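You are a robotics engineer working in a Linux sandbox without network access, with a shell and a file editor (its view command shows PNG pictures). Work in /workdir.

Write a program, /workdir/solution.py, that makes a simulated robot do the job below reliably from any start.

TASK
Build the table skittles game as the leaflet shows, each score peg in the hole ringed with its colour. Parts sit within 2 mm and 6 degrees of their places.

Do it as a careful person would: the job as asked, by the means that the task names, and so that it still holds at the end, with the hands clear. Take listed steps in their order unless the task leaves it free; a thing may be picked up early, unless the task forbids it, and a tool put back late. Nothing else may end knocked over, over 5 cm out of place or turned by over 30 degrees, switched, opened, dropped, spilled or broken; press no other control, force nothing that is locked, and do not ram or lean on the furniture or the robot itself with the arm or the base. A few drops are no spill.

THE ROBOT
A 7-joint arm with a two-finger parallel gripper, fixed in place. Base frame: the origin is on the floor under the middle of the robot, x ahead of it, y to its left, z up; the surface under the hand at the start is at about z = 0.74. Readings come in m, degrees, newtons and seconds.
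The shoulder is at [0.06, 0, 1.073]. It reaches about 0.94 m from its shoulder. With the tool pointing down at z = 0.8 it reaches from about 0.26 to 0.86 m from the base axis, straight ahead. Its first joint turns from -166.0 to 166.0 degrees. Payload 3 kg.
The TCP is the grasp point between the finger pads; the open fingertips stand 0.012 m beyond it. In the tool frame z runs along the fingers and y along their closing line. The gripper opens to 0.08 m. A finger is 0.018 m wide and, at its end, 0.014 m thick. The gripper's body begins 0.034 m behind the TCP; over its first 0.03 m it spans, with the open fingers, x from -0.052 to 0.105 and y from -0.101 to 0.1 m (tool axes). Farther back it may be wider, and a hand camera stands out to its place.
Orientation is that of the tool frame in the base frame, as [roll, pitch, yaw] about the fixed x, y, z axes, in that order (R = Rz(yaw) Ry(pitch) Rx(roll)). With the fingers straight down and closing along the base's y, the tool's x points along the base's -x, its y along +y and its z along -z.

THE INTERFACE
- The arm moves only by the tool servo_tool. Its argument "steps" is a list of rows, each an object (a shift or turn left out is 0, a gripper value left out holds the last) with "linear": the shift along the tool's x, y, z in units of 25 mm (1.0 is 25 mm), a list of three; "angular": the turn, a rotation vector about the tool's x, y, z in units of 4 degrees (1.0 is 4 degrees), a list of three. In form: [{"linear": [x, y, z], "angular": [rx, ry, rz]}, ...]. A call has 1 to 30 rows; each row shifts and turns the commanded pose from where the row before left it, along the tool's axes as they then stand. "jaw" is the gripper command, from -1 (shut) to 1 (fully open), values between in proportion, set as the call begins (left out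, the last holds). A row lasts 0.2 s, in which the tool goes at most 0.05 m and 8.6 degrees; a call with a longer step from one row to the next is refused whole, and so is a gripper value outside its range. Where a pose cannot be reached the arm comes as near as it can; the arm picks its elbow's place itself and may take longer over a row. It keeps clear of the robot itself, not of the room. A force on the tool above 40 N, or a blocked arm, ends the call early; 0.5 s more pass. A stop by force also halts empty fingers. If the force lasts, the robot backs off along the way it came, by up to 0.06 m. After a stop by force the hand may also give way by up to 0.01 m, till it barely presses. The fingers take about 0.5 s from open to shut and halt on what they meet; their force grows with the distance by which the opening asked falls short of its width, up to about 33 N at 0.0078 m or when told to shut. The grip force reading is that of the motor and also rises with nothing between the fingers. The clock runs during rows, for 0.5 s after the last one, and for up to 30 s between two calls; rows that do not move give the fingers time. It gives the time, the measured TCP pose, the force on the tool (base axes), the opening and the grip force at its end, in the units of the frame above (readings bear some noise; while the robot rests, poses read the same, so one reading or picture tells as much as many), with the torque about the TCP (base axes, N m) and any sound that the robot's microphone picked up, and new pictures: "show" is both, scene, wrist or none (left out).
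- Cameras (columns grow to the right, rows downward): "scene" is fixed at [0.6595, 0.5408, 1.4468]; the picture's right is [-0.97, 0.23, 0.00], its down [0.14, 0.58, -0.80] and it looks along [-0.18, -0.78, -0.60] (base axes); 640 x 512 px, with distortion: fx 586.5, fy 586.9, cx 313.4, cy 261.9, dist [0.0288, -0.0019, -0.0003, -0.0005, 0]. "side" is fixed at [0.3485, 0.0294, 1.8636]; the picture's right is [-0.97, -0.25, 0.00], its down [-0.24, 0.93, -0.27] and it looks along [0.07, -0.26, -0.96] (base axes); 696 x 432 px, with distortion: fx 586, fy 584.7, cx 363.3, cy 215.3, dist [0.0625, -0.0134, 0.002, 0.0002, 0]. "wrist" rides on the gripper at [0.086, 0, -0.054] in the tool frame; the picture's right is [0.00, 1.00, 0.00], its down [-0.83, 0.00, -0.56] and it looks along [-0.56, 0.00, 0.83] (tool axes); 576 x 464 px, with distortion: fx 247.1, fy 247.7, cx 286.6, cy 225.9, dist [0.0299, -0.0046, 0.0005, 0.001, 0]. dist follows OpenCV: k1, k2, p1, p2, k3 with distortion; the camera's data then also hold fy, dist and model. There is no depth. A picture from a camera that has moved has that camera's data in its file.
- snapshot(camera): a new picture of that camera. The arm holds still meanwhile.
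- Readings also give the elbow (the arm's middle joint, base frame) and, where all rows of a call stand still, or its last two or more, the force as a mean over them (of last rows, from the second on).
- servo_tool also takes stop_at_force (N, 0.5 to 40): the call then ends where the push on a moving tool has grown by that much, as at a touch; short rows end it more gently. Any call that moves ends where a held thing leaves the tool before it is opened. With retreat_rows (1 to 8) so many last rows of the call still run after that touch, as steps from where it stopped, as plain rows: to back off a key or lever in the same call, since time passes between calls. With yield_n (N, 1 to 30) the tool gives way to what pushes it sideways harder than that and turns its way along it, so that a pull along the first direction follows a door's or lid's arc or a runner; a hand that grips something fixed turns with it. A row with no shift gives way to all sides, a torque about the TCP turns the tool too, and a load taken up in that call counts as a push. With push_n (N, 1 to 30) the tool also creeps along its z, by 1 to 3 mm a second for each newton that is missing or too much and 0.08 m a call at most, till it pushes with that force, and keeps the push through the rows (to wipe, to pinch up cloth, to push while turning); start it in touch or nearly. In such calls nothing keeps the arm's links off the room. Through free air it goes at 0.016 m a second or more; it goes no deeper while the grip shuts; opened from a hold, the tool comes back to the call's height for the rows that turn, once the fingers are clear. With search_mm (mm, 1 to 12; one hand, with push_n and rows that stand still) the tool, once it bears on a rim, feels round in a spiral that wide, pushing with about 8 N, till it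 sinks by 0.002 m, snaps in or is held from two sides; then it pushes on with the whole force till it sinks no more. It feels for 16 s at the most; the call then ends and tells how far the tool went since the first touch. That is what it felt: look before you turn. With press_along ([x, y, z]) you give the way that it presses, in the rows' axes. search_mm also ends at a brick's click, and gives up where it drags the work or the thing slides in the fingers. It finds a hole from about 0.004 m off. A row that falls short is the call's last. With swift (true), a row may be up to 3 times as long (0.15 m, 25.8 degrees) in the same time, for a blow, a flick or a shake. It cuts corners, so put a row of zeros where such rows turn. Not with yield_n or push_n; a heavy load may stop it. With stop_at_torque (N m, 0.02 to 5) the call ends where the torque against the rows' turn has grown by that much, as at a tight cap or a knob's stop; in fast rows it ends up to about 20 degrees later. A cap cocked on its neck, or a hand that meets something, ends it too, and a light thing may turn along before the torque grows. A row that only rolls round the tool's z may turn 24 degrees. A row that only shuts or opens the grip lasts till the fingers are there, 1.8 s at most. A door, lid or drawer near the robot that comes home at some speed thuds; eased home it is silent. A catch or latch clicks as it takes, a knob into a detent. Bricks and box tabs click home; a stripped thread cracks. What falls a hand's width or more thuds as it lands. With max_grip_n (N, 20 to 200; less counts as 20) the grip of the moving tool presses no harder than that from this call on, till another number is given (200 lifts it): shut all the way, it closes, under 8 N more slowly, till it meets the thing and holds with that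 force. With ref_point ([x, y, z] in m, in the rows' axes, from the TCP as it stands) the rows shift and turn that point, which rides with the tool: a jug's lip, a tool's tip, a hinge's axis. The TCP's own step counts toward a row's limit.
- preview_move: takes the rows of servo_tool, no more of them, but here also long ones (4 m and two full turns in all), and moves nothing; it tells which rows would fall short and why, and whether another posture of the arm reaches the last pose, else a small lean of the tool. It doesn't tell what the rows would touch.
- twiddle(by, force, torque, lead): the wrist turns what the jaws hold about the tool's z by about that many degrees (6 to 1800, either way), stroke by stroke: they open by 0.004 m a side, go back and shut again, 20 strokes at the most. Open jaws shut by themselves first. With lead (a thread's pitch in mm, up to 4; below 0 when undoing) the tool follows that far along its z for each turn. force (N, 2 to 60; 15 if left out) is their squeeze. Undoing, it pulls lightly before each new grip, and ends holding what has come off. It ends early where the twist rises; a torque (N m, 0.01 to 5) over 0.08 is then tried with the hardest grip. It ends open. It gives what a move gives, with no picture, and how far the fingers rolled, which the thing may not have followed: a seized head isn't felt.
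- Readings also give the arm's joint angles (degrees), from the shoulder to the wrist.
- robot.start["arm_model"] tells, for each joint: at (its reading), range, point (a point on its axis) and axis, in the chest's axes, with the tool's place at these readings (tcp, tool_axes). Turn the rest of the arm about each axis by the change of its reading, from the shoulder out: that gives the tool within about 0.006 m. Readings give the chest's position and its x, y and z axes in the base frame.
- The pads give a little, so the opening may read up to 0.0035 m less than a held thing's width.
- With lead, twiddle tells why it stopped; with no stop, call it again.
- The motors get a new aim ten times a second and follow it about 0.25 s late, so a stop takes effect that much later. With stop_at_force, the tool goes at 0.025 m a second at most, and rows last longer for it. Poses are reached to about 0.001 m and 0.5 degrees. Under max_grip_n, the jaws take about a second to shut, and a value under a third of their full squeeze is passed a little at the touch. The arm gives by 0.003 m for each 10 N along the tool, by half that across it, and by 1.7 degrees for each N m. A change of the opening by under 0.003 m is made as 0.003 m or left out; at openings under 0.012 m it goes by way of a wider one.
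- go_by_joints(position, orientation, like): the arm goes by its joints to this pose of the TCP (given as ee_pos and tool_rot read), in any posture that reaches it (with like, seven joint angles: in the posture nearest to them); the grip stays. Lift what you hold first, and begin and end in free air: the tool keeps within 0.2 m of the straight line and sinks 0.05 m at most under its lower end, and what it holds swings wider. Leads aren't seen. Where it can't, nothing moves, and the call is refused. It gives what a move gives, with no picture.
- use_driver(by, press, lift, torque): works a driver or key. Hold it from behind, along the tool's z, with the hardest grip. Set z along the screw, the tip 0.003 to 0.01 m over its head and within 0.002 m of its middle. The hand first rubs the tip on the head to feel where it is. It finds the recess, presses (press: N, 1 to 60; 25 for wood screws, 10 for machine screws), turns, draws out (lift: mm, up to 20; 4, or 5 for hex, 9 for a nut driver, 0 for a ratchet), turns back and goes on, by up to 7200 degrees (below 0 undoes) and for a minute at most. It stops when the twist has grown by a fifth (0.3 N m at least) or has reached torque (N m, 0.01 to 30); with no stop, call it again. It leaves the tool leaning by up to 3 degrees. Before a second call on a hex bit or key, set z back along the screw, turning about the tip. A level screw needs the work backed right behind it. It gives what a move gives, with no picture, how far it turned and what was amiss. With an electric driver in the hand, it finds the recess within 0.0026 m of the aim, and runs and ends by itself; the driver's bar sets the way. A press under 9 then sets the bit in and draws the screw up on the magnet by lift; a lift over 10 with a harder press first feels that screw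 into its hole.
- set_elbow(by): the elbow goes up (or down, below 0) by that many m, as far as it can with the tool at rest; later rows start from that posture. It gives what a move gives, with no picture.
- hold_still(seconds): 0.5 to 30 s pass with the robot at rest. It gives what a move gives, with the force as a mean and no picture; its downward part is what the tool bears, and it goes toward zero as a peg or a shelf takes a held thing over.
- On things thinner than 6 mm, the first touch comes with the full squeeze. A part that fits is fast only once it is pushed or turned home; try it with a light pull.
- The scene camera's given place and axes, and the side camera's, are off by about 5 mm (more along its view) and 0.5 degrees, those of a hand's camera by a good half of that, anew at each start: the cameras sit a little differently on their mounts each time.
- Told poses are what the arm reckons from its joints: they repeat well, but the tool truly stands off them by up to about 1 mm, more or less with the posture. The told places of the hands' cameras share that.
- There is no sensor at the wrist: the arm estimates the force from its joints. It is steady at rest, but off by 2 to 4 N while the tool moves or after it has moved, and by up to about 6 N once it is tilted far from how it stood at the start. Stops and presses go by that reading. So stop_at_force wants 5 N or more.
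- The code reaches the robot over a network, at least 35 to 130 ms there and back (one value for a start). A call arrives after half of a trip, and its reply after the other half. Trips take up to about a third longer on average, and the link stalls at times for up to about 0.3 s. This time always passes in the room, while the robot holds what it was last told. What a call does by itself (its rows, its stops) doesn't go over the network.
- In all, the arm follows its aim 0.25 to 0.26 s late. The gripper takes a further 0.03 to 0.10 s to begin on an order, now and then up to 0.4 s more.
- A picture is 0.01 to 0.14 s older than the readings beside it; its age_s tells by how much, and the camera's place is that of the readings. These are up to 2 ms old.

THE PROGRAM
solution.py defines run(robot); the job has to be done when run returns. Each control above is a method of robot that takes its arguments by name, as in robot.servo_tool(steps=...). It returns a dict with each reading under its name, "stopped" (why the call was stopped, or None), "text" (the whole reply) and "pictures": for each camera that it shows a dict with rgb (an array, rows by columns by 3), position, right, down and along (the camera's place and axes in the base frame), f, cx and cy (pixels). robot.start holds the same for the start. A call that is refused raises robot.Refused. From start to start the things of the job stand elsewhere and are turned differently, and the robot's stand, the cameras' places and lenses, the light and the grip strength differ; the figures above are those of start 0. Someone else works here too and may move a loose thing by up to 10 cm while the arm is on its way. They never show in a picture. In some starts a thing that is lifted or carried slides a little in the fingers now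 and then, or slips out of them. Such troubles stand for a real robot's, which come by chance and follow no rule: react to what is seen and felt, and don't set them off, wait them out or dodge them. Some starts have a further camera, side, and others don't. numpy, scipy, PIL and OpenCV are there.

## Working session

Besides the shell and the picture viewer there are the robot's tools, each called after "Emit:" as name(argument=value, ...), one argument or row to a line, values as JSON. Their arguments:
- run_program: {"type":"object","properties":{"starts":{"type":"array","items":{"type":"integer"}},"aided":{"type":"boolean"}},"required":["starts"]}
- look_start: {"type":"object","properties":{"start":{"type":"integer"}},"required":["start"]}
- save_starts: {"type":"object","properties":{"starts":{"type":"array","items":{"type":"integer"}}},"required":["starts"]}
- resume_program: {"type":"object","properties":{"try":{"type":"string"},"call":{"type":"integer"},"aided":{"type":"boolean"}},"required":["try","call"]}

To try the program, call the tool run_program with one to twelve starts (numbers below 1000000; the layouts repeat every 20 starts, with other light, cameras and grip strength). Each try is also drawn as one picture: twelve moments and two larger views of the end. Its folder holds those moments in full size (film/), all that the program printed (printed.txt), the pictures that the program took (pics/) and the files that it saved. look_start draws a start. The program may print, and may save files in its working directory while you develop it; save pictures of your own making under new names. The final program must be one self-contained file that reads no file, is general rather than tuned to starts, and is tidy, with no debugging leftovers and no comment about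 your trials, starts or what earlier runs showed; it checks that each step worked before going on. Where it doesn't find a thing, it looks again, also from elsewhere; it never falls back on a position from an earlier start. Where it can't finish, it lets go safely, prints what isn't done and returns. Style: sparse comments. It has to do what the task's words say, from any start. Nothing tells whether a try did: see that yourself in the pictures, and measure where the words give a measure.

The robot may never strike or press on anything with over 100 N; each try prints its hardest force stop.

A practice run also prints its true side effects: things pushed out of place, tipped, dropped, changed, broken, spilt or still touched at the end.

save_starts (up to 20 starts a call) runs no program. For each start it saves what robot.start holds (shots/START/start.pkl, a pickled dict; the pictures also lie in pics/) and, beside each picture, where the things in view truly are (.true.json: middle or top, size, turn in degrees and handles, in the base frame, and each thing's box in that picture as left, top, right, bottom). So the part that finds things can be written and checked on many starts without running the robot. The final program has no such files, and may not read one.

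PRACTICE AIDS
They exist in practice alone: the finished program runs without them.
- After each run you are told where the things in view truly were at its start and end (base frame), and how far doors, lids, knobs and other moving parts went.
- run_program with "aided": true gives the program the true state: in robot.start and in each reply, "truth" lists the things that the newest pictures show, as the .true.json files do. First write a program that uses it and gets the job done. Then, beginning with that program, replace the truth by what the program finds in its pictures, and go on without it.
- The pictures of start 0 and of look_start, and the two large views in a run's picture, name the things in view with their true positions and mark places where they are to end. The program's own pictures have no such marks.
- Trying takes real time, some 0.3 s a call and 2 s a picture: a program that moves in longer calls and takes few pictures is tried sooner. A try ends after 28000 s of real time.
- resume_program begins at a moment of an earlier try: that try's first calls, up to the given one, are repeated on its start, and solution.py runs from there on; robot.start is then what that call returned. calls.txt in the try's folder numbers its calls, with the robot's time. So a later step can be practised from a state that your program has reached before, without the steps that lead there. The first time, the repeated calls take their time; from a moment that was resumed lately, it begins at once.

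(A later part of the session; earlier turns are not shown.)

Emit:
run_program(
  starts=[83,84,85,87,88,89,90,91,92,93,94,95],
)

```text
start 83: the program ran to its end; ended at 1123 s after 565 calls; force stops 0; side effects: none; picture: runs/039_start83/film.png
truly, at the start (base frame, m): skittle table middle [0.343, 0.414, 0.758], turned -45.0 degrees; corner post middle [0.048, 0.743, 0.764], turned -77.0 degrees; corner post middle [0.156, 0.68, 0.773], turned 32.0 degrees; corner post middle [0.022, 0.576, 0.773], turned -75.0 degrees; corner post middle [0.287, 0.635, 0.773], turned -132.0 degrees; long rail middle [-0.005, 0.51, 0.763], turned 140.0 degrees; short rail middle [0.105, 0.558, 0.766], turned -45.0 degrees; long rail middle [0.07, 0.68, 0.763], turned -133.0 degrees; short rail middle [0.173, 0.579, 0.763], turned -29.0 degrees; small skittle middle [0.622, 0.262, 0.78], turned -56.0 degrees; small skittle middle [0.575, 0.343, 0.78], turned -35.0 degrees; small skittle middle [0.573, 0.117, 0.78], turned 83.0 degrees; small skittle middle [0.569, 0.214, 0.78], turned -179.0 degrees; king skittle middle [0.456, 0.286, 0.786], turned -137.0 degrees; small skittle middle [0.602, 0.185, 0.78], turned 153.0 degrees; small skittle middle [0.51, 0.146, 0.78], turned -36.0 degrees
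truly, at the end (base frame, m): skittle table middle [0.343, 0.414, 0.758], turned -45.0 degrees; corner post middle [0.361, 0.283, 0.781], turned 45.0 degrees; corner post middle [0.474, 0.396, 0.781], turned 135.0 degrees; corner post middle [0.212, 0.431, 0.781], turned -45.0 degrees; corner post middle [0.325, 0.545, 0.781], turned -135.0 degrees; long rail middle [0.286, 0.357, 0.781], turned 135.0 degrees; short rail middle [0.268, 0.488, 0.781], turned 45.0 degrees; long rail middle [0.399, 0.47, 0.781], turned -45.0 degrees; short rail middle [0.418, 0.34, 0.781], turned -135.0 degrees; small skittle middle [0.323, 0.358, 0.795], turned 131.0 degrees; small skittle middle [0.322, 0.434, 0.795], turned 54.0 degrees; small skittle middle [0.398, 0.434, 0.795], turned 121.0 degrees; small skittle middle [0.322, 0.396, 0.795], turned 93.0 degrees; king skittle middle [0.361, 0.396, 0.801], turned 30.0 degrees; small skittle middle [0.36, 0.434, 0.795], turned -170.0 degrees; small skittle middle [0.361, 0.358, 0.795], turned 167.0 degrees
The game is built.

start 84: the program ran to its end; ended at 1134 s after 572 calls; force stops 0; side effects: none; picture: runs/039_start84/film.png
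truly, at the start (base frame, m): skittle table middle [0.52, 0.237, 0.758], turned -45.0 degrees; corner post middle [0.205, 0.458, 0.773], turned -55.0 degrees; corner post middle [0.402, 0.493, 0.773], turned 26.0 degrees; corner post middle [0.173, 0.323, 0.773], turned 142.0 degrees; corner post middle [0.533, 0.471, 0.751], turned 123.0 degrees; long rail middle [0.33, 0.438, 0.763], turned 140.0 degrees; short rail middle [0.282, 0.381, 0.766], turned -45.0 degrees; long rail middle [0.253, 0.351, 0.766], turned -45.0 degrees; short rail middle [0.289, 0.583, 0.754], turned 47.0 degrees; small skittle middle [0.759, -0.074, 0.78], turned -138.0 degrees; small skittle middle [0.631, 0.054, 0.78], turned 71.0 degrees; small skittle middle [0.706, -0.087, 0.78], turned 77.0 degrees; small skittle middle [0.733, -0.173, 0.771], turned -45.0 degrees; king skittle middle [0.662, 0.131, 0.786], turned -122.0 degrees; small skittle middle [0.707, -0.028, 0.78], turned -21.0 degrees; small skittle middle [0.704, 0.065, 0.78], turned 38.0 degrees
truly, at the end (base frame, m): skittle table middle [0.518, 0.236, 0.758], turned -45.0 degrees; corner post middle [0.649, 0.218, 0.781], turned 135.0 degrees; corner post middle [0.5, 0.367, 0.781], turned -135.0 degrees; corner post middle [0.387, 0.253, 0.781], turned -45.0 degrees; corner post middle [0.536, 0.105, 0.781], turned 45.0 degrees; long rail middle [0.575, 0.293, 0.781], turned -45.0 degrees; short rail middle [0.444, 0.309, 0.781], turned -135.0 degrees; long rail middle [0.462, 0.179, 0.781], turned -45.0 degrees; short rail middle [0.592, 0.162, 0.781], turned 45.0 degrees; small skittle middle [0.573, 0.218, 0.795], turned -164.0 degrees; small skittle middle [0.497, 0.256, 0.795], turned -63.0 degrees;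 small skittle middle [0.536, 0.257, 0.795], turned -118.0 degrees; small skittle middle [0.498, 0.18, 0.795], turned -37.0 degrees; king skittle middle [0.536, 0.218, 0.801], turned -139.0 degrees; small skittle middle [0.498, 0.218, 0.795], turned 17.0 degrees; small skittle middle [0.573, 0.256, 0.795], turned -37.0 degrees
The game is built.

start 85: the program ran to its end; ended at 1266 s after 641 calls; force stops 0; side effects: none; picture: runs/039_start85/film.png
truly, at the start (base frame, m): skittle table middle [0.343, 0.484, 0.758], turned -45.0 degrees; corner post middle [0.051, 0.814, 0.764], turned 91.0 degrees; corner post middle [0.183, 0.67, 0.773], turned -10.0 degrees; corner post middle [0.169, 0.756, 0.773], turned -139.0 degrees; corner post middle [0.222, 0.759, 0.773], turned -89.0 degrees; long rail middle [0.046, 0.569, 0.766], turned -45.0 degrees; short rail middle [0.105, 0.629, 0.766], turned -45.0 degrees; long rail middle [0.076, 0.599, 0.766], turned -45.0 degrees; short rail middle [0.135, 0.658, 0.766], turned -45.0 degrees; small skittle middle [0.397, 0.211, 0.78], turned -5.0 degrees; small skittle middle [0.315, 0.255, 0.78], turned 115.0 degrees; small skittle middle [0.548, 0.138, 0.78], turned 140.0 degrees; small skittle middle [0.677, 0.239, 0.771], turned 15.0 degrees; king skittle middle [0.426, 0.317, 0.786], turned 90.0 degrees; small skittle middle [0.434, 0.235, 0.78], turned 62.0 degrees; small skittle middle [0.568, 0.286, 0.78], turned -126.0 degrees
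truly, at the end (base frame, m): skittle table middle [0.343, 0.484, 0.758], turned -45.0 degrees; corner post middle [0.361, 0.353, 0.781], turned 45.0 degrees; corner post middle [0.212, 0.502, 0.781], turned -45.0 degrees; corner post middle [0.474, 0.467, 0.781], turned 135.0 degrees; corner post middle [0.325, 0.615, 0.781], turned -135.0 degrees; long rail middle [0.4, 0.541, 0.781], turned -45.0 degrees; short rail middle [0.269, 0.558, 0.781], turned 45.0 degrees; long rail middle [0.287, 0.428, 0.781], turned -45.0 degrees; short rail middle [0.418, 0.41, 0.781], turned 45.0 degrees; small skittle middle [0.398, 0.467, 0.795], turned 94.0 degrees; small skittle middle [0.399, 0.428, 0.795], turned 117.0 degrees; small skittle middle [0.322, 0.429, 0.795], turned 23.0 degrees; small skittle middle [0.322, 0.505, 0.795], turned 121.0 degrees; king skittle middle [0.36, 0.466, 0.801], turned 1.0 degrees; small skittle middle [0.36, 0.428, 0.795], turned -166.0 degrees; small skittle middle [0.322, 0.467, 0.795], turned 16.0 degrees
Trouble: stopped in row 4: the held thing left the tool; the commanded pose is now the measured one.
Trouble: the skittle slid in the fingers and has to be taken anew.
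The game is built.

start 87: the program ran to its end; ended at 970 s after 486 calls; force stops 0; side effects: none; picture: runs/039_start87/film.png
truly, at the start (base frame, m): skittle table middle [0.378, 0.52, 0.758], turned -45.0 degrees; corner post middle [0.085, 0.852, 0.764], turned -4.0 degrees; corner post middle [0.214, 0.716, 0.773], turned 34.0 degrees; corner post middle [0.175, 0.76, 0.773], turned 128.0 degrees; corner post middle [0.268, 0.79, 0.773], turned 98.0 degrees; long rail middle [0.081, 0.605, 0.766], turned -45.0 degrees; short rail middle [0.141, 0.664, 0.766], turned -45.0 degrees; long rail middle [0.111, 0.634, 0.766], turned -45.0 degrees; short rail middle [0.137, 0.819, 0.763], turned 49.0 degrees; small skittle middle [0.648, 0.209, 0.771], turned 125.0 degrees; small skittle middle [0.499, 0.351, 0.78], turned -45.0 degrees; small skittle middle [0.699, 0.348, 0.78], turned 140.0 degrees; small skittle middle [0.425, 0.251, 0.78], turned 8.0 degrees; king skittle middle [0.479, 0.39, 0.786], turned 50.0 degrees; small skittle middle [0.58, 0.365, 0.78], turned 51.0 degrees; small skittle middle [0.542, 0.27, 0.78], turned 35.0 degrees
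truly, at the end (base frame, m): skittle table middle [0.379, 0.52, 0.758], turned -45.0 degrees; corner post middle [0.396, 0.389, 0.781], turned 45.0 degrees; corner post middle [0.51, 0.502, 0.781], turned 135.0 degrees; corner post middle [0.361, 0.651, 0.781], turned -135.0 degrees; corner post middle [0.248, 0.538, 0.781], turned -45.0 degrees; long rail middle [0.435, 0.577, 0.781], turned -45.0 degrees; short rail middle [0.305, 0.595, 0.781], turned -135.0 degrees; long rail middle [0.322, 0.464, 0.781], turned -45.0 degrees; short rail middle [0.453, 0.446, 0.781], turned -135.0 degrees; small skittle middle [0.434, 0.54, 0.795], turned 34.0 degrees; small skittle middle [0.358, 0.502, 0.795], turned -80.0 degrees; small skittle middle [0.396, 0.54, 0.795], turned 34.0 degrees; small skittle middle [0.435, 0.464, 0.795], turned 60.0 degrees; king skittle middle [0.396, 0.503, 0.801], turned -83.0 degrees; small skittle middle [0.434, 0.502, 0.795], turned -162.0 degrees; small skittle middle [0.396, 0.464, 0.795], turned 83.0 degrees
The game is built.

start 88: the program ran to its end; ended at 2461 s after 1119 calls; force stops 0; side effects: none; picture: runs/039_start88/film.png
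truly, at the start (base frame, m): skittle table middle [0.409, -0.35, 0.758], turned -135.0 degrees; corner post middle [0.682, -0.013, 0.764], turned 107.0 degrees; corner post middle [0.75, -0.127, 0.773], turned -57.0 degrees; corner post middle [0.641, -0.169, 0.773], turned 164.0 degrees; corner post middle [0.587, -0.224, 0.773], turned -35.0 degrees; long rail middle [0.491, -0.052, 0.766], turned -135.0 degrees; short rail middle [0.66, -0.24, 0.763], turned 39.0 degrees; long rail middle [0.521, -0.081, 0.766], turned -135.0 degrees; short rail middle [0.581, -0.14, 0.766], turned -135.0 degrees; small skittle middle [0.087, -0.454, 0.78], turned -29.0 degrees; small skittle middle [0.402, -0.622, 0.749], turned -130.0 degrees; small skittle middle [0.187, -0.479, 0.78], turned 158.0 degrees; small skittle middle [0.042, -0.473, 0.78], turned 18.0 degrees; king skittle middle [0.332, -0.557, 0.786], turned 36.0 degrees; small skittle middle [0.207, -0.587, 0.78], turned -29.0 degrees; small skittle middle [0.273, -0.726, 0.749], turned -147.0 degrees
truly, at the end (base frame, m): skittle table middle [0.409, -0.35, 0.758], turned -135.0 degrees; corner post middle [0.426, -0.219, 0.781], turned -134.0 degrees; corner post middle [0.278, -0.369, 0.781], turned -45.0 degrees; corner post middle [0.392, -0.481, 0.781], turned 45.0 degrees; corner post middle [0.54, -0.331, 0.781], turned 136.0 degrees; long rail middle [0.352, -0.294, 0.781], turned -134.0 degrees; short rail middle [0.336, -0.426, 0.781], turned -44.0 degrees; long rail middle [0.466, -0.406, 0.781], turned -134.0 degrees; short rail middle [0.483, -0.275, 0.781], turned -45.0 degrees; small skittle middle [0.43, -0.405, 0.795], turned -64.0 degrees; small skittle middle [0.353, -0.406, 0.795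], turned 94.0 degrees; small skittle middle [0.429, -0.367, 0.795], turned 117.0 degrees; small skittle middle [0.353, -0.33, 0.795], turned 52.0 degrees; king skittle middle [0.391, -0.368, 0.801], turned 147.0 degrees; small skittle middle [0.429, -0.329, 0.795], turned 30.0 degrees; small skittle middle [0.391, -0.405, 0.795], turned -119.0 degrees
Trouble: stopped in row 29: the held thing left the tool; the commanded pose is now the measured one.
Trouble: the post slid in the fingers and has to be taken anew.
Trouble: the post slid in the fingers and has to be taken anew.
Trouble: stopped in row 4: the held thing left the tool; the commanded pose is now the measured one.
Trouble: stopped in row 6: the held thing left the tool; the commanded pose is now the measured one.
Trouble: stopped in row 15: the held thing left the tool; the commanded pose is now the measured one.
Trouble: stopped in row 5: the held thing left the tool; the commanded pose is now the measured one.
The game is built.

start 89: the program ran to its end; ended at 1645 s after 804 calls; force stops 0; side effects: none; picture: runs/039_start89/film.png
truly, at the start (base frame, m): skittle table middle [0.343, 0.484, 0.758], turned -45.0 degrees; corner post middle [0.094, 0.757, 0.773], turned 22.0 degrees; corner post middle [0.089, 0.846, 0.751], turned -146.0 degrees; corner post middle [0.161, 0.653, 0.773], turned -51.0 degrees; corner post middle [0.259, 0.71, 0.773], turned -83.0 degrees; long rail middle [0.046, 0.569, 0.766], turned -45.0 degrees; short rail middle [0.08, 0.653, 0.766], turned 134.0 degrees; long rail middle [0.076, 0.599, 0.766], turned -45.0 degrees; short rail middle [0.026, 0.755, 0.744], turned -137.0 degrees; small skittle middle [0.498, 0.174, 0.78],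 turned 102.0 degrees; small skittle middle [0.351, 0.225, 0.78], turned 92.0 degrees; small skittle middle [0.541, 0.315, 0.78], turned 77.0 degrees; small skittle middle [0.595, 0.261, 0.78], turned -71.0 degrees; king skittle middle [0.303, 0.271, 0.786], turned -156.0 degrees; small skittle middle [0.625, 0.223, 0.78], turned 126.0 degrees; small skittle middle [0.586, 0.185, 0.78], turned 115.0 degrees
truly, at the end (base frame, m): skittle table middle [0.343, 0.483, 0.758], turned -45.0 degrees; corner post middle [0.213, 0.5, 0.781], turned -45.0 degrees; corner post middle [0.362, 0.352, 0.781], turned 45.0 degrees; corner post middle [0.325, 0.614, 0.781], turned -135.0 degrees; corner post middle [0.475, 0.466, 0.781], turned 135.0 degrees; long rail middle [0.4, 0.54, 0.781], turned -45.0 degrees; short rail middle [0.269, 0.557, 0.781], turned -134.0 degrees; long rail middle [0.288, 0.426, 0.781], turned -45.0 degrees; short rail middle [0.419, 0.409, 0.781], turned 45.0 degrees; small skittle middle [0.399, 0.465, 0.795], turned 60.0 degrees; small skittle middle [0.4, 0.427, 0.795], turned 118.0 degrees; small skittle middle [0.323, 0.426, 0.795], turned 179.0 degrees; small skittle middle [0.323, 0.502, 0.795], turned -177.0 degrees; king skittle middle [0.361, 0.465, 0.801], turned 94.0 degrees; small skittle middle [0.399, 0.504, 0.795], turned 78.0 degrees; small skittle middle [0.361, 0.503, 0.795], turned 171.0 degrees
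Trouble: the post slid in the fingers and has to be taken anew.
Trouble: the post slid in the fingers and has to be taken anew.
Trouble: stopped in row 4: the held thing left the tool; the commanded pose is now the measured one.
Trouble: something is in the way of the king.
The game is built.

start 90: the program ran to its end; ended at 1342 s after 673 calls; force stops 0; side effects: none; picture: runs/039_start90/film.png
truly, at the start (base frame, m): skittle table middle [0.343, 0.484, 0.758], turned -45.0 degrees; corner post middle [0.152, 0.692, 0.773], turned -48.0 degrees; corner post middle [0.212, 0.703, 0.773], turned 13.0 degrees; corner post middle [0.019, 0.714, 0.773], turned 55.0 degrees; corner post middle [0.267, 0.806, 0.751], turned -64.0 degrees; long rail middle [-0.027, 0.619, 0.763], turned 126.0 degrees; short rail middle [0.105, 0.629, 0.766], turned -45.0 degrees; long rail middle [0.076, 0.599, 0.766], turned -45.0 degrees; short rail middle [0.145, 0.757, 0.763], turned 46.0 degrees; small skittle middle [0.478, 0.099, 0.78], turned -90.0 degrees; small skittle middle [0.22, 0.351, 0.78], turned -110.0 degrees; small skittle middle [0.479, 0.3, 0.78], turned 165.0 degrees; small skittle middle [0.518, 0.229, 0.78], turned -135.0 degrees; king skittle middle [0.441, 0.327, 0.786], turned -131.0 degrees; small skittle middle [0.564, 0.163, 0.78], turned 84.0 degrees; small skittle middle [0.537, 0.329, 0.78], turned 179.0 degrees
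truly, at the end (base frame, m): skittle table middle [0.342, 0.498, 0.758], turned -45.0 degrees; corner post middle [0.211, 0.516, 0.781], turned -45.0 degrees; corner post middle [0.473, 0.481, 0.781], turned 135.0 degrees; corner post middle [0.324, 0.629, 0.781], turned -134.0 degrees; corner post middle [0.36, 0.367, 0.781], turned 45.0 degrees; long rail middle [0.398, 0.555, 0.781], turned 135.0 degrees; short rail middle [0.416, 0.424, 0.781], turned -134.0 degrees; long rail middle [0.286, 0.441, 0.781], turned -45.0 degrees; short rail middle [0.268, 0.572, 0.781], turned 45.0 degrees; small skittle middle [0.36, 0.442, 0.795], turned -105.0 degrees; small skittle middle [0.398, 0.481, 0.795], turned -81.0 degrees; small skittle middle [0.322, 0.442, 0.795], turned -130.0 degrees; small skittle middle [0.397, 0.518, 0.795], turned -61.0 degrees; king skittle middle [0.36, 0.48, 0.801], turned -83.0 degrees; small skittle middle [0.359, 0.518, 0.795], turned 164.0 degrees; small skittle middle [0.321, 0.518, 0.795], turned -2.0 degrees
Trouble: the long rail slid in the fingers and has to be taken anew.
The post is out of its place.
Trouble: the board is not where it was.
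The game is built.

start 91: the program ran to its end; ended at 993 s after 494 calls; force stops 0; side effects: none; picture: runs/039_start91/film.png
truly, at the start (base frame, m): skittle table middle [0.414, 0.484, 0.758], turned -45.0 degrees; corner post middle [0.081, 0.762, 0.764], turned 142.0 degrees; corner post middle [0.248, 0.778, 0.773], turned 6.0 degrees; corner post middle [0.209, 0.757, 0.773], turned 111.0 degrees; corner post middle [0.311, 0.623, 0.773], turned -94.0 degrees; long rail middle [0.117, 0.569, 0.766], turned -45.0 degrees; short rail middle [0.176, 0.629, 0.766], turned -45.0 degrees; long rail middle [0.146, 0.599, 0.766], turned -45.0 degrees; short rail middle [0.206, 0.658, 0.766], turned -45.0 degrees; small skittle middle [0.722, 0.337, 0.78], turned -10.0 degrees; small skittle middle [0.441, 0.286, 0.78], turned 175.0 degrees; small skittle middle [0.561, 0.129, 0.78], turned -129.0 degrees; small skittle middle [0.604, 0.04, 0.771], turned -63.0 degrees; king skittle middle [0.622, 0.449, 0.786], turned -106.0 degrees; small skittle middle [0.677, 0.106, 0.771], turned -140.0 degrees; small skittle middle [0.609, 0.15, 0.78], turned 35.0 degrees
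truly, at the end (base frame, m): skittle table middle [0.412, 0.485, 0.758], turned -45.0 degrees; corner post middle [0.395, 0.616, 0.781], turned -135.0 degrees; corner post middle [0.429, 0.353, 0.781], turned 45.0 degrees; corner post middle [0.281, 0.504, 0.781], turned -45.0 degrees; corner post middle [0.542, 0.466, 0.781], turned 135.0 degrees; long rail middle [0.469, 0.541, 0.781], turned -45.0 degrees; short rail middle [0.485, 0.41, 0.781], turned -135.0 degrees; long rail middle [0.354, 0.429, 0.781], turned -46.0 degrees; short rail middle [0.338, 0.56, 0.781], turned -135.0 degrees; small skittle middle [0.429, 0.505, 0.795], turned -105.0 degrees; small skittle middle [0.468, 0.466, 0.795], turned -70.0 degrees; small skittle middle [0.429, 0.429, 0.795], turned 88.0 degrees; small skittle middle [0.467, 0.505, 0.795], turned -137.0 degrees; king skittle middle [0.43, 0.467, 0.801], turned 160.0 degrees; small skittle middle [0.391, 0.429, 0.795], turned 122.0 degrees; small skittle middle [0.391, 0.467, 0.795], turned 104.0 degrees
The game is built.

start 92: the program ran to its end; ended at 1470 s after 679 calls; force stops 0; side effects: none; picture: runs/039_start92/film.png
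truly, at the start (base frame, m): skittle table middle [0.414, -0.272, 0.758], turned -135.0 degrees; corner post middle [0.759, -0.058, 0.773], turned 173.0 degrees; corner post middle [0.723, -0.083, 0.773], turned -142.0 degrees; corner post middle [0.62, -0.084, 0.773], turned -94.0 degrees; corner post middle [0.69, -0.221, 0.751], turned 36.0 degrees; long rail middle [0.499, 0.025, 0.766], turned -135.0 degrees; short rail middle [0.707, -0.003, 0.763], turned 42.0 degrees; long rail middle [0.528, -0.005, 0.766], turned -135.0 degrees; short rail middle [0.588, -0.064, 0.766], turned -135.0 degrees; small skittle middle [0.066, -0.536, 0.771], turned -57.0 degrees; small skittle middle [0.224, -0.351, 0.78], turned -135.0 degrees; small skittle middle [0.165, -0.665, 0.749], turned 144.0 degrees; small skittle middle [0.099, -0.656, 0.749], turned -74.0 degrees; king skittle middle [0.254, -0.374, 0.786], turned 54.0 degrees; small skittle middle [0.08, -0.416, 0.78], turned 34.0 degrees; small skittle middle [0.066, -0.375, 0.78], turned 67.0 degrees
truly, at the end (base frame, m): skittle table middle [0.414, -0.272, 0.758], turned -135.0 degrees; corner post middle [0.396, -0.403, 0.781], turned 45.0 degrees; corner post middle [0.545, -0.255, 0.781], turned 134.0 degrees; corner post middle [0.431, -0.141, 0.781], turned -135.0 degrees; corner post middle [0.283, -0.29, 0.781], turned -45.0 degrees; long rail middle [0.357, -0.216, 0.781], turned -135.0 degrees; short rail middle [0.488, -0.198, 0.781], turned 135.0 degrees; long rail middle [0.471, -0.329, 0.781], turned -135.0 degrees; short rail middle [0.34, -0.347, 0.781], turned 135.0 degrees; small skittle middle [0.434, -0.252, 0.795], turned 155.0 degrees; small skittle middle [0.358, -0.252, 0.795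], turned -103.0 degrees; small skittle middle [0.358, -0.328, 0.795], turned -22.0 degrees; small skittle middle [0.396, -0.328, 0.795], turned -178.0 degrees; king skittle middle [0.396, -0.29, 0.801], turned -91.0 degrees; small skittle middle [0.434, -0.29, 0.795], turned 95.0 degrees; small skittle middle [0.434, -0.328, 0.795], turned 127.0 degrees
The game is built.

start 93: the program ran to its end; ended at 944 s after 476 calls; force stops 0; side effects: none; picture: runs/039_start93/film.png
truly, at the start (base frame, m): skittle table middle [0.378, 0.378, 0.758], turned -45.0 degrees; corner post middle [0.119, 0.658, 0.773], turned -129.0 degrees; corner post middle [0.183, 0.593, 0.773], turned -39.0 degrees; corner post middle [0.253, 0.568, 0.773], turned -100.0 degrees; corner post middle [0.275, 0.658, 0.773], turned 32.0 degrees; long rail middle [0.081, 0.463, 0.766], turned -45.0 degrees; short rail middle [0.141, 0.523, 0.766], turned -45.0 degrees; long rail middle [0.111, 0.493, 0.766], turned -45.0 degrees; short rail middle [0.142, 0.747, 0.754], turned 34.0 degrees; small skittle middle [0.577, 0.202, 0.78], turned -161.0 degrees; small skittle middle [0.565, 0.326, 0.78], turned 8.0 degrees; small skittle middle [0.753, 0.113, 0.771], turned 46.0 degrees; small skittle middle [0.634, 0.312, 0.771], turned 65.0 degrees; king skittle middle [0.486, 0.248, 0.786], turned 86.0 degrees; small skittle middle [0.586, 0.089, 0.78], turned 123.0 degrees; small skittle middle [0.679, 0.091, 0.771], turned -77.0 degrees
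truly, at the end (base frame, m): skittle table middle [0.378, 0.378, 0.758], turned -45.0 degrees; corner post middle [0.509, 0.361, 0.781], turned 135.0 degrees; corner post middle [0.361, 0.51, 0.781], turned -135.0 degrees; corner post middle [0.248, 0.396, 0.781], turned -45.0 degrees; corner post middle [0.396, 0.247, 0.781], turned 45.0 degrees; long rail middle [0.435, 0.435, 0.781], turned -45.0 degrees; short rail middle [0.304, 0.452, 0.781], turned 45.0 degrees; long rail middle [0.322, 0.322, 0.781], turned -45.0 degrees; short rail middle [0.453, 0.304, 0.781], turned -135.0 degrees; small skittle middle [0.434, 0.399, 0.795], turned 62.0 degrees; small skittle middle [0.358, 0.399, 0.795], turned 124.0 degrees; small skittle middle [0.396, 0.322, 0.795], turned -19.0 degrees; small skittle middle [0.396, 0.399, 0.795], turned -118.0 degrees; king skittle middle [0.396, 0.36, 0.801], turned 110.0 degrees; small skittle middle [0.434, 0.36, 0.795], turned -9.0 degrees; small skittle middle [0.358, 0.36, 0.795], turned -146.0 degrees
The game is built.

start 94: the program ran to its end; ended at 1309 s after 626 calls; force stops 0; side effects: none; picture: runs/039_start94/film.png
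truly, at the start (base frame, m): skittle table middle [0.378, 0.449, 0.758], turned -45.0 degrees; corner post middle [0.057, 0.684, 0.773], turned -166.0 degrees; corner post middle [0.065, 0.766, 0.764], turned -106.0 degrees; corner post middle [0.26, 0.675, 0.773], turned 122.0 degrees; corner post middle [0.281, 0.799, 0.751], turned -31.0 degrees; long rail middle [0.081, 0.534, 0.766], turned -45.0 degrees; short rail middle [0.186, 0.721, 0.763], turned -88.0 degrees; long rail middle [0.111, 0.564, 0.766], turned -45.0 degrees; short rail middle [0.17, 0.623, 0.766], turned -45.0 degrees; small skittle middle [0.541, 0.011, 0.771], turned 120.0 degrees; small skittle middle [0.62, 0.448, 0.749], turned 131.0 degrees; small skittle middle [0.667, 0.19, 0.78], turned -58.0 degrees; small skittle middle [0.674, 0.116, 0.771], turned -113.0 degrees; king skittle middle [0.595, 0.363, 0.786], turned 145.0 degrees; small skittle middle [0.583, 0.104, 0.78], turned -119.0 degrees; small skittle middle [0.701, 0.167, 0.771], turned -3.0 degrees
truly, at the end (base frame, m): skittle table middle [0.378, 0.449, 0.758], turned -45.0 degrees; corner post middle [0.509, 0.431, 0.781], turned 135.0 degrees; corner post middle [0.248, 0.467, 0.781], turned -45.0 degrees; corner post middle [0.361, 0.58, 0.781], turned -135.0 degrees; corner post middle [0.396, 0.318, 0.781], turned 45.0 degrees; long rail middle [0.321, 0.393, 0.781], turned -45.0 degrees; short rail middle [0.304, 0.524, 0.781], turned -135.0 degrees; long rail middle [0.435, 0.506, 0.781], turned -45.0 degrees; short rail middle [0.452, 0.374, 0.781], turned 45.0 degrees; small skittle middle [0.396, 0.394, 0.795], turned -170.0 degrees; small skittle middle [0.434, 0.393, 0.795], turned 88.0 degrees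; small skittle middle [0.358, 0.469, 0.795], turned -76.0 degrees; small skittle middle [0.358, 0.393, 0.795], turned -130.0 degrees; king skittle middle [0.395, 0.431, 0.801], turned 45.0 degrees; small skittle middle [0.434, 0.469, 0.795], turned 30.0 degrees; small skittle middle [0.396, 0.47, 0.795], turned 30.0 degrees
The game is built.

start 95: the program ran to its end; ended at 1708 s after 712 calls; force stops 0; side effects: none; picture: runs/039_start95/film.png
truly, at the start (base frame, m): skittle table middle [0.535, 0.2, 0.758], turned -90.0 degrees; corner post middle [0.508, 0.541, 0.773], turned -173.0 degrees; corner post middle [0.654, 0.639, 0.751], turned 174.0 degrees; corner post middle [0.388, 0.633, 0.751], turned -175.0 degrees; corner post middle [0.657, 0.486, 0.773], turned -108.0 degrees; long rail middle [0.385, 0.47, 0.766], turned -90.0 degrees; short rail middle [0.543, 0.456, 0.763], turned -87.0 degrees; long rail middle [0.427, 0.47, 0.766], turned -90.0 degrees; short rail middle [0.359, 0.494, 0.763], turned 95.0 degrees; small skittle middle [0.462, -0.099, 0.78], turned 60.0 degrees; small skittle middle [0.49, -0.014, 0.78], turned -48.0 degrees; small skittle middle [0.566, -0.024, 0.78], turned 122.0 degrees; small skittle middle [0.527, -0.182, 0.78], turned 145.0 degrees; king skittle middle [0.655, 0.024, 0.786], turned -145.0 degrees; small skittle middle [0.356, -0.02, 0.78], turned 77.0 degrees; small skittle middle [0.341, -0.166, 0.771], turned -75.0 degrees
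truly, at the end (base frame, m): skittle table middle [0.535, 0.2, 0.758], turned -90.0 degrees; corner post middle [0.615, 0.095, 0.781], turned 90.0 degrees; corner post middle [0.611, 0.704, 0.751], turned -172.0 degrees; corner post middle [0.455, 0.305, 0.781], turned -90.0 degrees; corner post middle [0.615, 0.305, 0.781], turned -180.0 degrees; long rail middle [0.385, 0.47, 0.766], turned -90.0 degrees; short rail middle [0.543, 0.456, 0.763], turned -87.0 degrees; long rail middle [0.427, 0.47, 0.766], turned -90.0 degrees; short rail middle [0.359, 0.494, 0.763], turned 95.0 degrees; small skittle middle [0.481, 0.175, 0.795], turned 140.0 degrees; small skittle middle [0.562, 0.202, 0.795], turned -177.0 degrees; small skittle middle [0.508, 0.202, 0.795], turned -177.0 degrees; small skittle middle [0.535, 0.229, 0.795], turned 168.0 degrees; king skittle middle [0.535, 0.175, 0.801], turned -42.0 degrees; small skittle middle [0.562, 0.148, 0.795], turned -13.0 degrees; small skittle middle [0.589, 0.175, 0.795], turned 14.0 degrees
Trouble: the fingers did not close squarely on the post.
Trouble: no post can be taken.
Trouble: no post can be taken.
Trouble: no post can be taken.
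Trouble: no post can be taken.
Trouble: no post can be taken.
Trouble: no post can be taken.
Trouble: no post can be taken.
Trouble: no post can be taken.
Trouble: no post can be taken.
Trouble: no post can be taken.
Trouble: no post can be taken.
Not in place: post, long rail, long rail, short rail, short rail.
```

```bash
cd /workdir; ls runs/039_start95 runs/039_start95/film; ls runs/039_start95/pics | wc -l; ls runs/039_start95/pics | head -5; ls runs/039_start95/pics | tail -5; python3 -c "
from PIL import Image
print(Image.open('runs/039_start95/film.png').size)"; grep -n "" runs/039_start95/calls.txt | sed -n 1,75p | cut -c1-200
```

```text
runs/039_start95:
calls.txt
film
film.png
pics
printed.txt
solution.py

runs/039_start95/film:
00_0s.png
01_47s.png
02_80s.png
03_176s.png
04_258s.png
05_397s.png
06_561s.png
07_851s.png
08_999s.png
09_1232s.png
10_1439s.png
11_1708s.png
430
000_scene.json
000_scene.png
000_side.json
000_side.png
000_wrist.json
770_wrist.png
772_wrist.json
772_wrist.png
774_wrist.json
774_wrist.png
(1280, 1000)
1:1 3.8 s servo_tool
2:2 4.9 s servo_tool
3:3 7.6 s servo_tool
4:4 8.8 s servo_tool
5:5 12.1 s servo_tool
6:6 13.3 s servo_tool
7:7 15.6 s servo_tool
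8:8 17.2 s go_by_joints
9:9 18.4 s servo_tool
10:10 20.9 s servo_tool
11:11 22.1 s servo_tool
12:12 24.7 s servo_tool
13:13 26.2 s go_by_joints
14:14 27.4 s servo_tool
15:15 30.1 s servo_tool
16:16 31.2 s servo_tool
17:17 35.9 s servo_tool
18:18 37.1 s servo_tool
19:19 38.7 s servo_tool
20:20 39.9 s servo_tool
21:21 41.6 s servo_tool
22:22 42.8 s servo_tool
23:23 44.4 s servo_tool
24:24 45.6 s servo_tool
25:25 47.3 s servo_tool
26:26 48.5 s servo_tool
27:27 50.0 s servo_tool
28:28 51.6 s go_by_joints
29:29 52.8 s servo_tool
30:30 54.4 s servo_tool
31:31 55.5 s servo_tool
32:32 56.8 s servo_tool
33:33 58.0 s servo_tool
34:34 59.7 s servo_tool
35:35 60.9 s servo_tool
36:36 62.1 s servo_tool
37:37 63.3 s servo_tool
38:38 64.8 s servo_tool
39:39 66.0 s servo_tool
40:40 67.5 s servo_tool
41:41 68.7 s servo_tool
42:42 70.3 s servo_tool
43:43 71.5 s servo_tool
44:44 73.2 s servo_tool
45:45 74.4 s servo_tool
46:46 76.1 s servo_tool
47:47 77.3 s servo_tool
48:48 79.5 s servo_tool
49:49 81.5 s servo_tool
50:50 113.2 s servo_tool
51:51 114.4 s servo_tool
52:52 118.2 s servo_tool
53:53 119.8 s go_by_joints
54:54 121.0 s servo_tool
55:55 124.9 s servo_tool
56:56 126.1 s servo_tool
57:57 130.9 s servo_tool
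58:58 131.8 s go_by_joints
59:59 133.0 s servo_tool
60:60 134.3 s servo_tool
61:61 137.4 s servo_tool
62:62 139.0 s servo_tool
63:63 140.4 s servo_tool
64:64 141.9 s servo_tool
65:65 144.5 s servo_tool
66:66 145.7 s go_by_joints
67:67 146.9 s servo_tool
68:68 150.5 s servo_tool
69:69 151.7 s servo_tool
70:70 152.9 s servo_tool
71:71 154.1 s servo_tool
72:72 155.3 s servo_tool
73:73 157.8 s servo_tool
74:74 158.6 s servo_tool
75:75 159.8 s servo_tool
```

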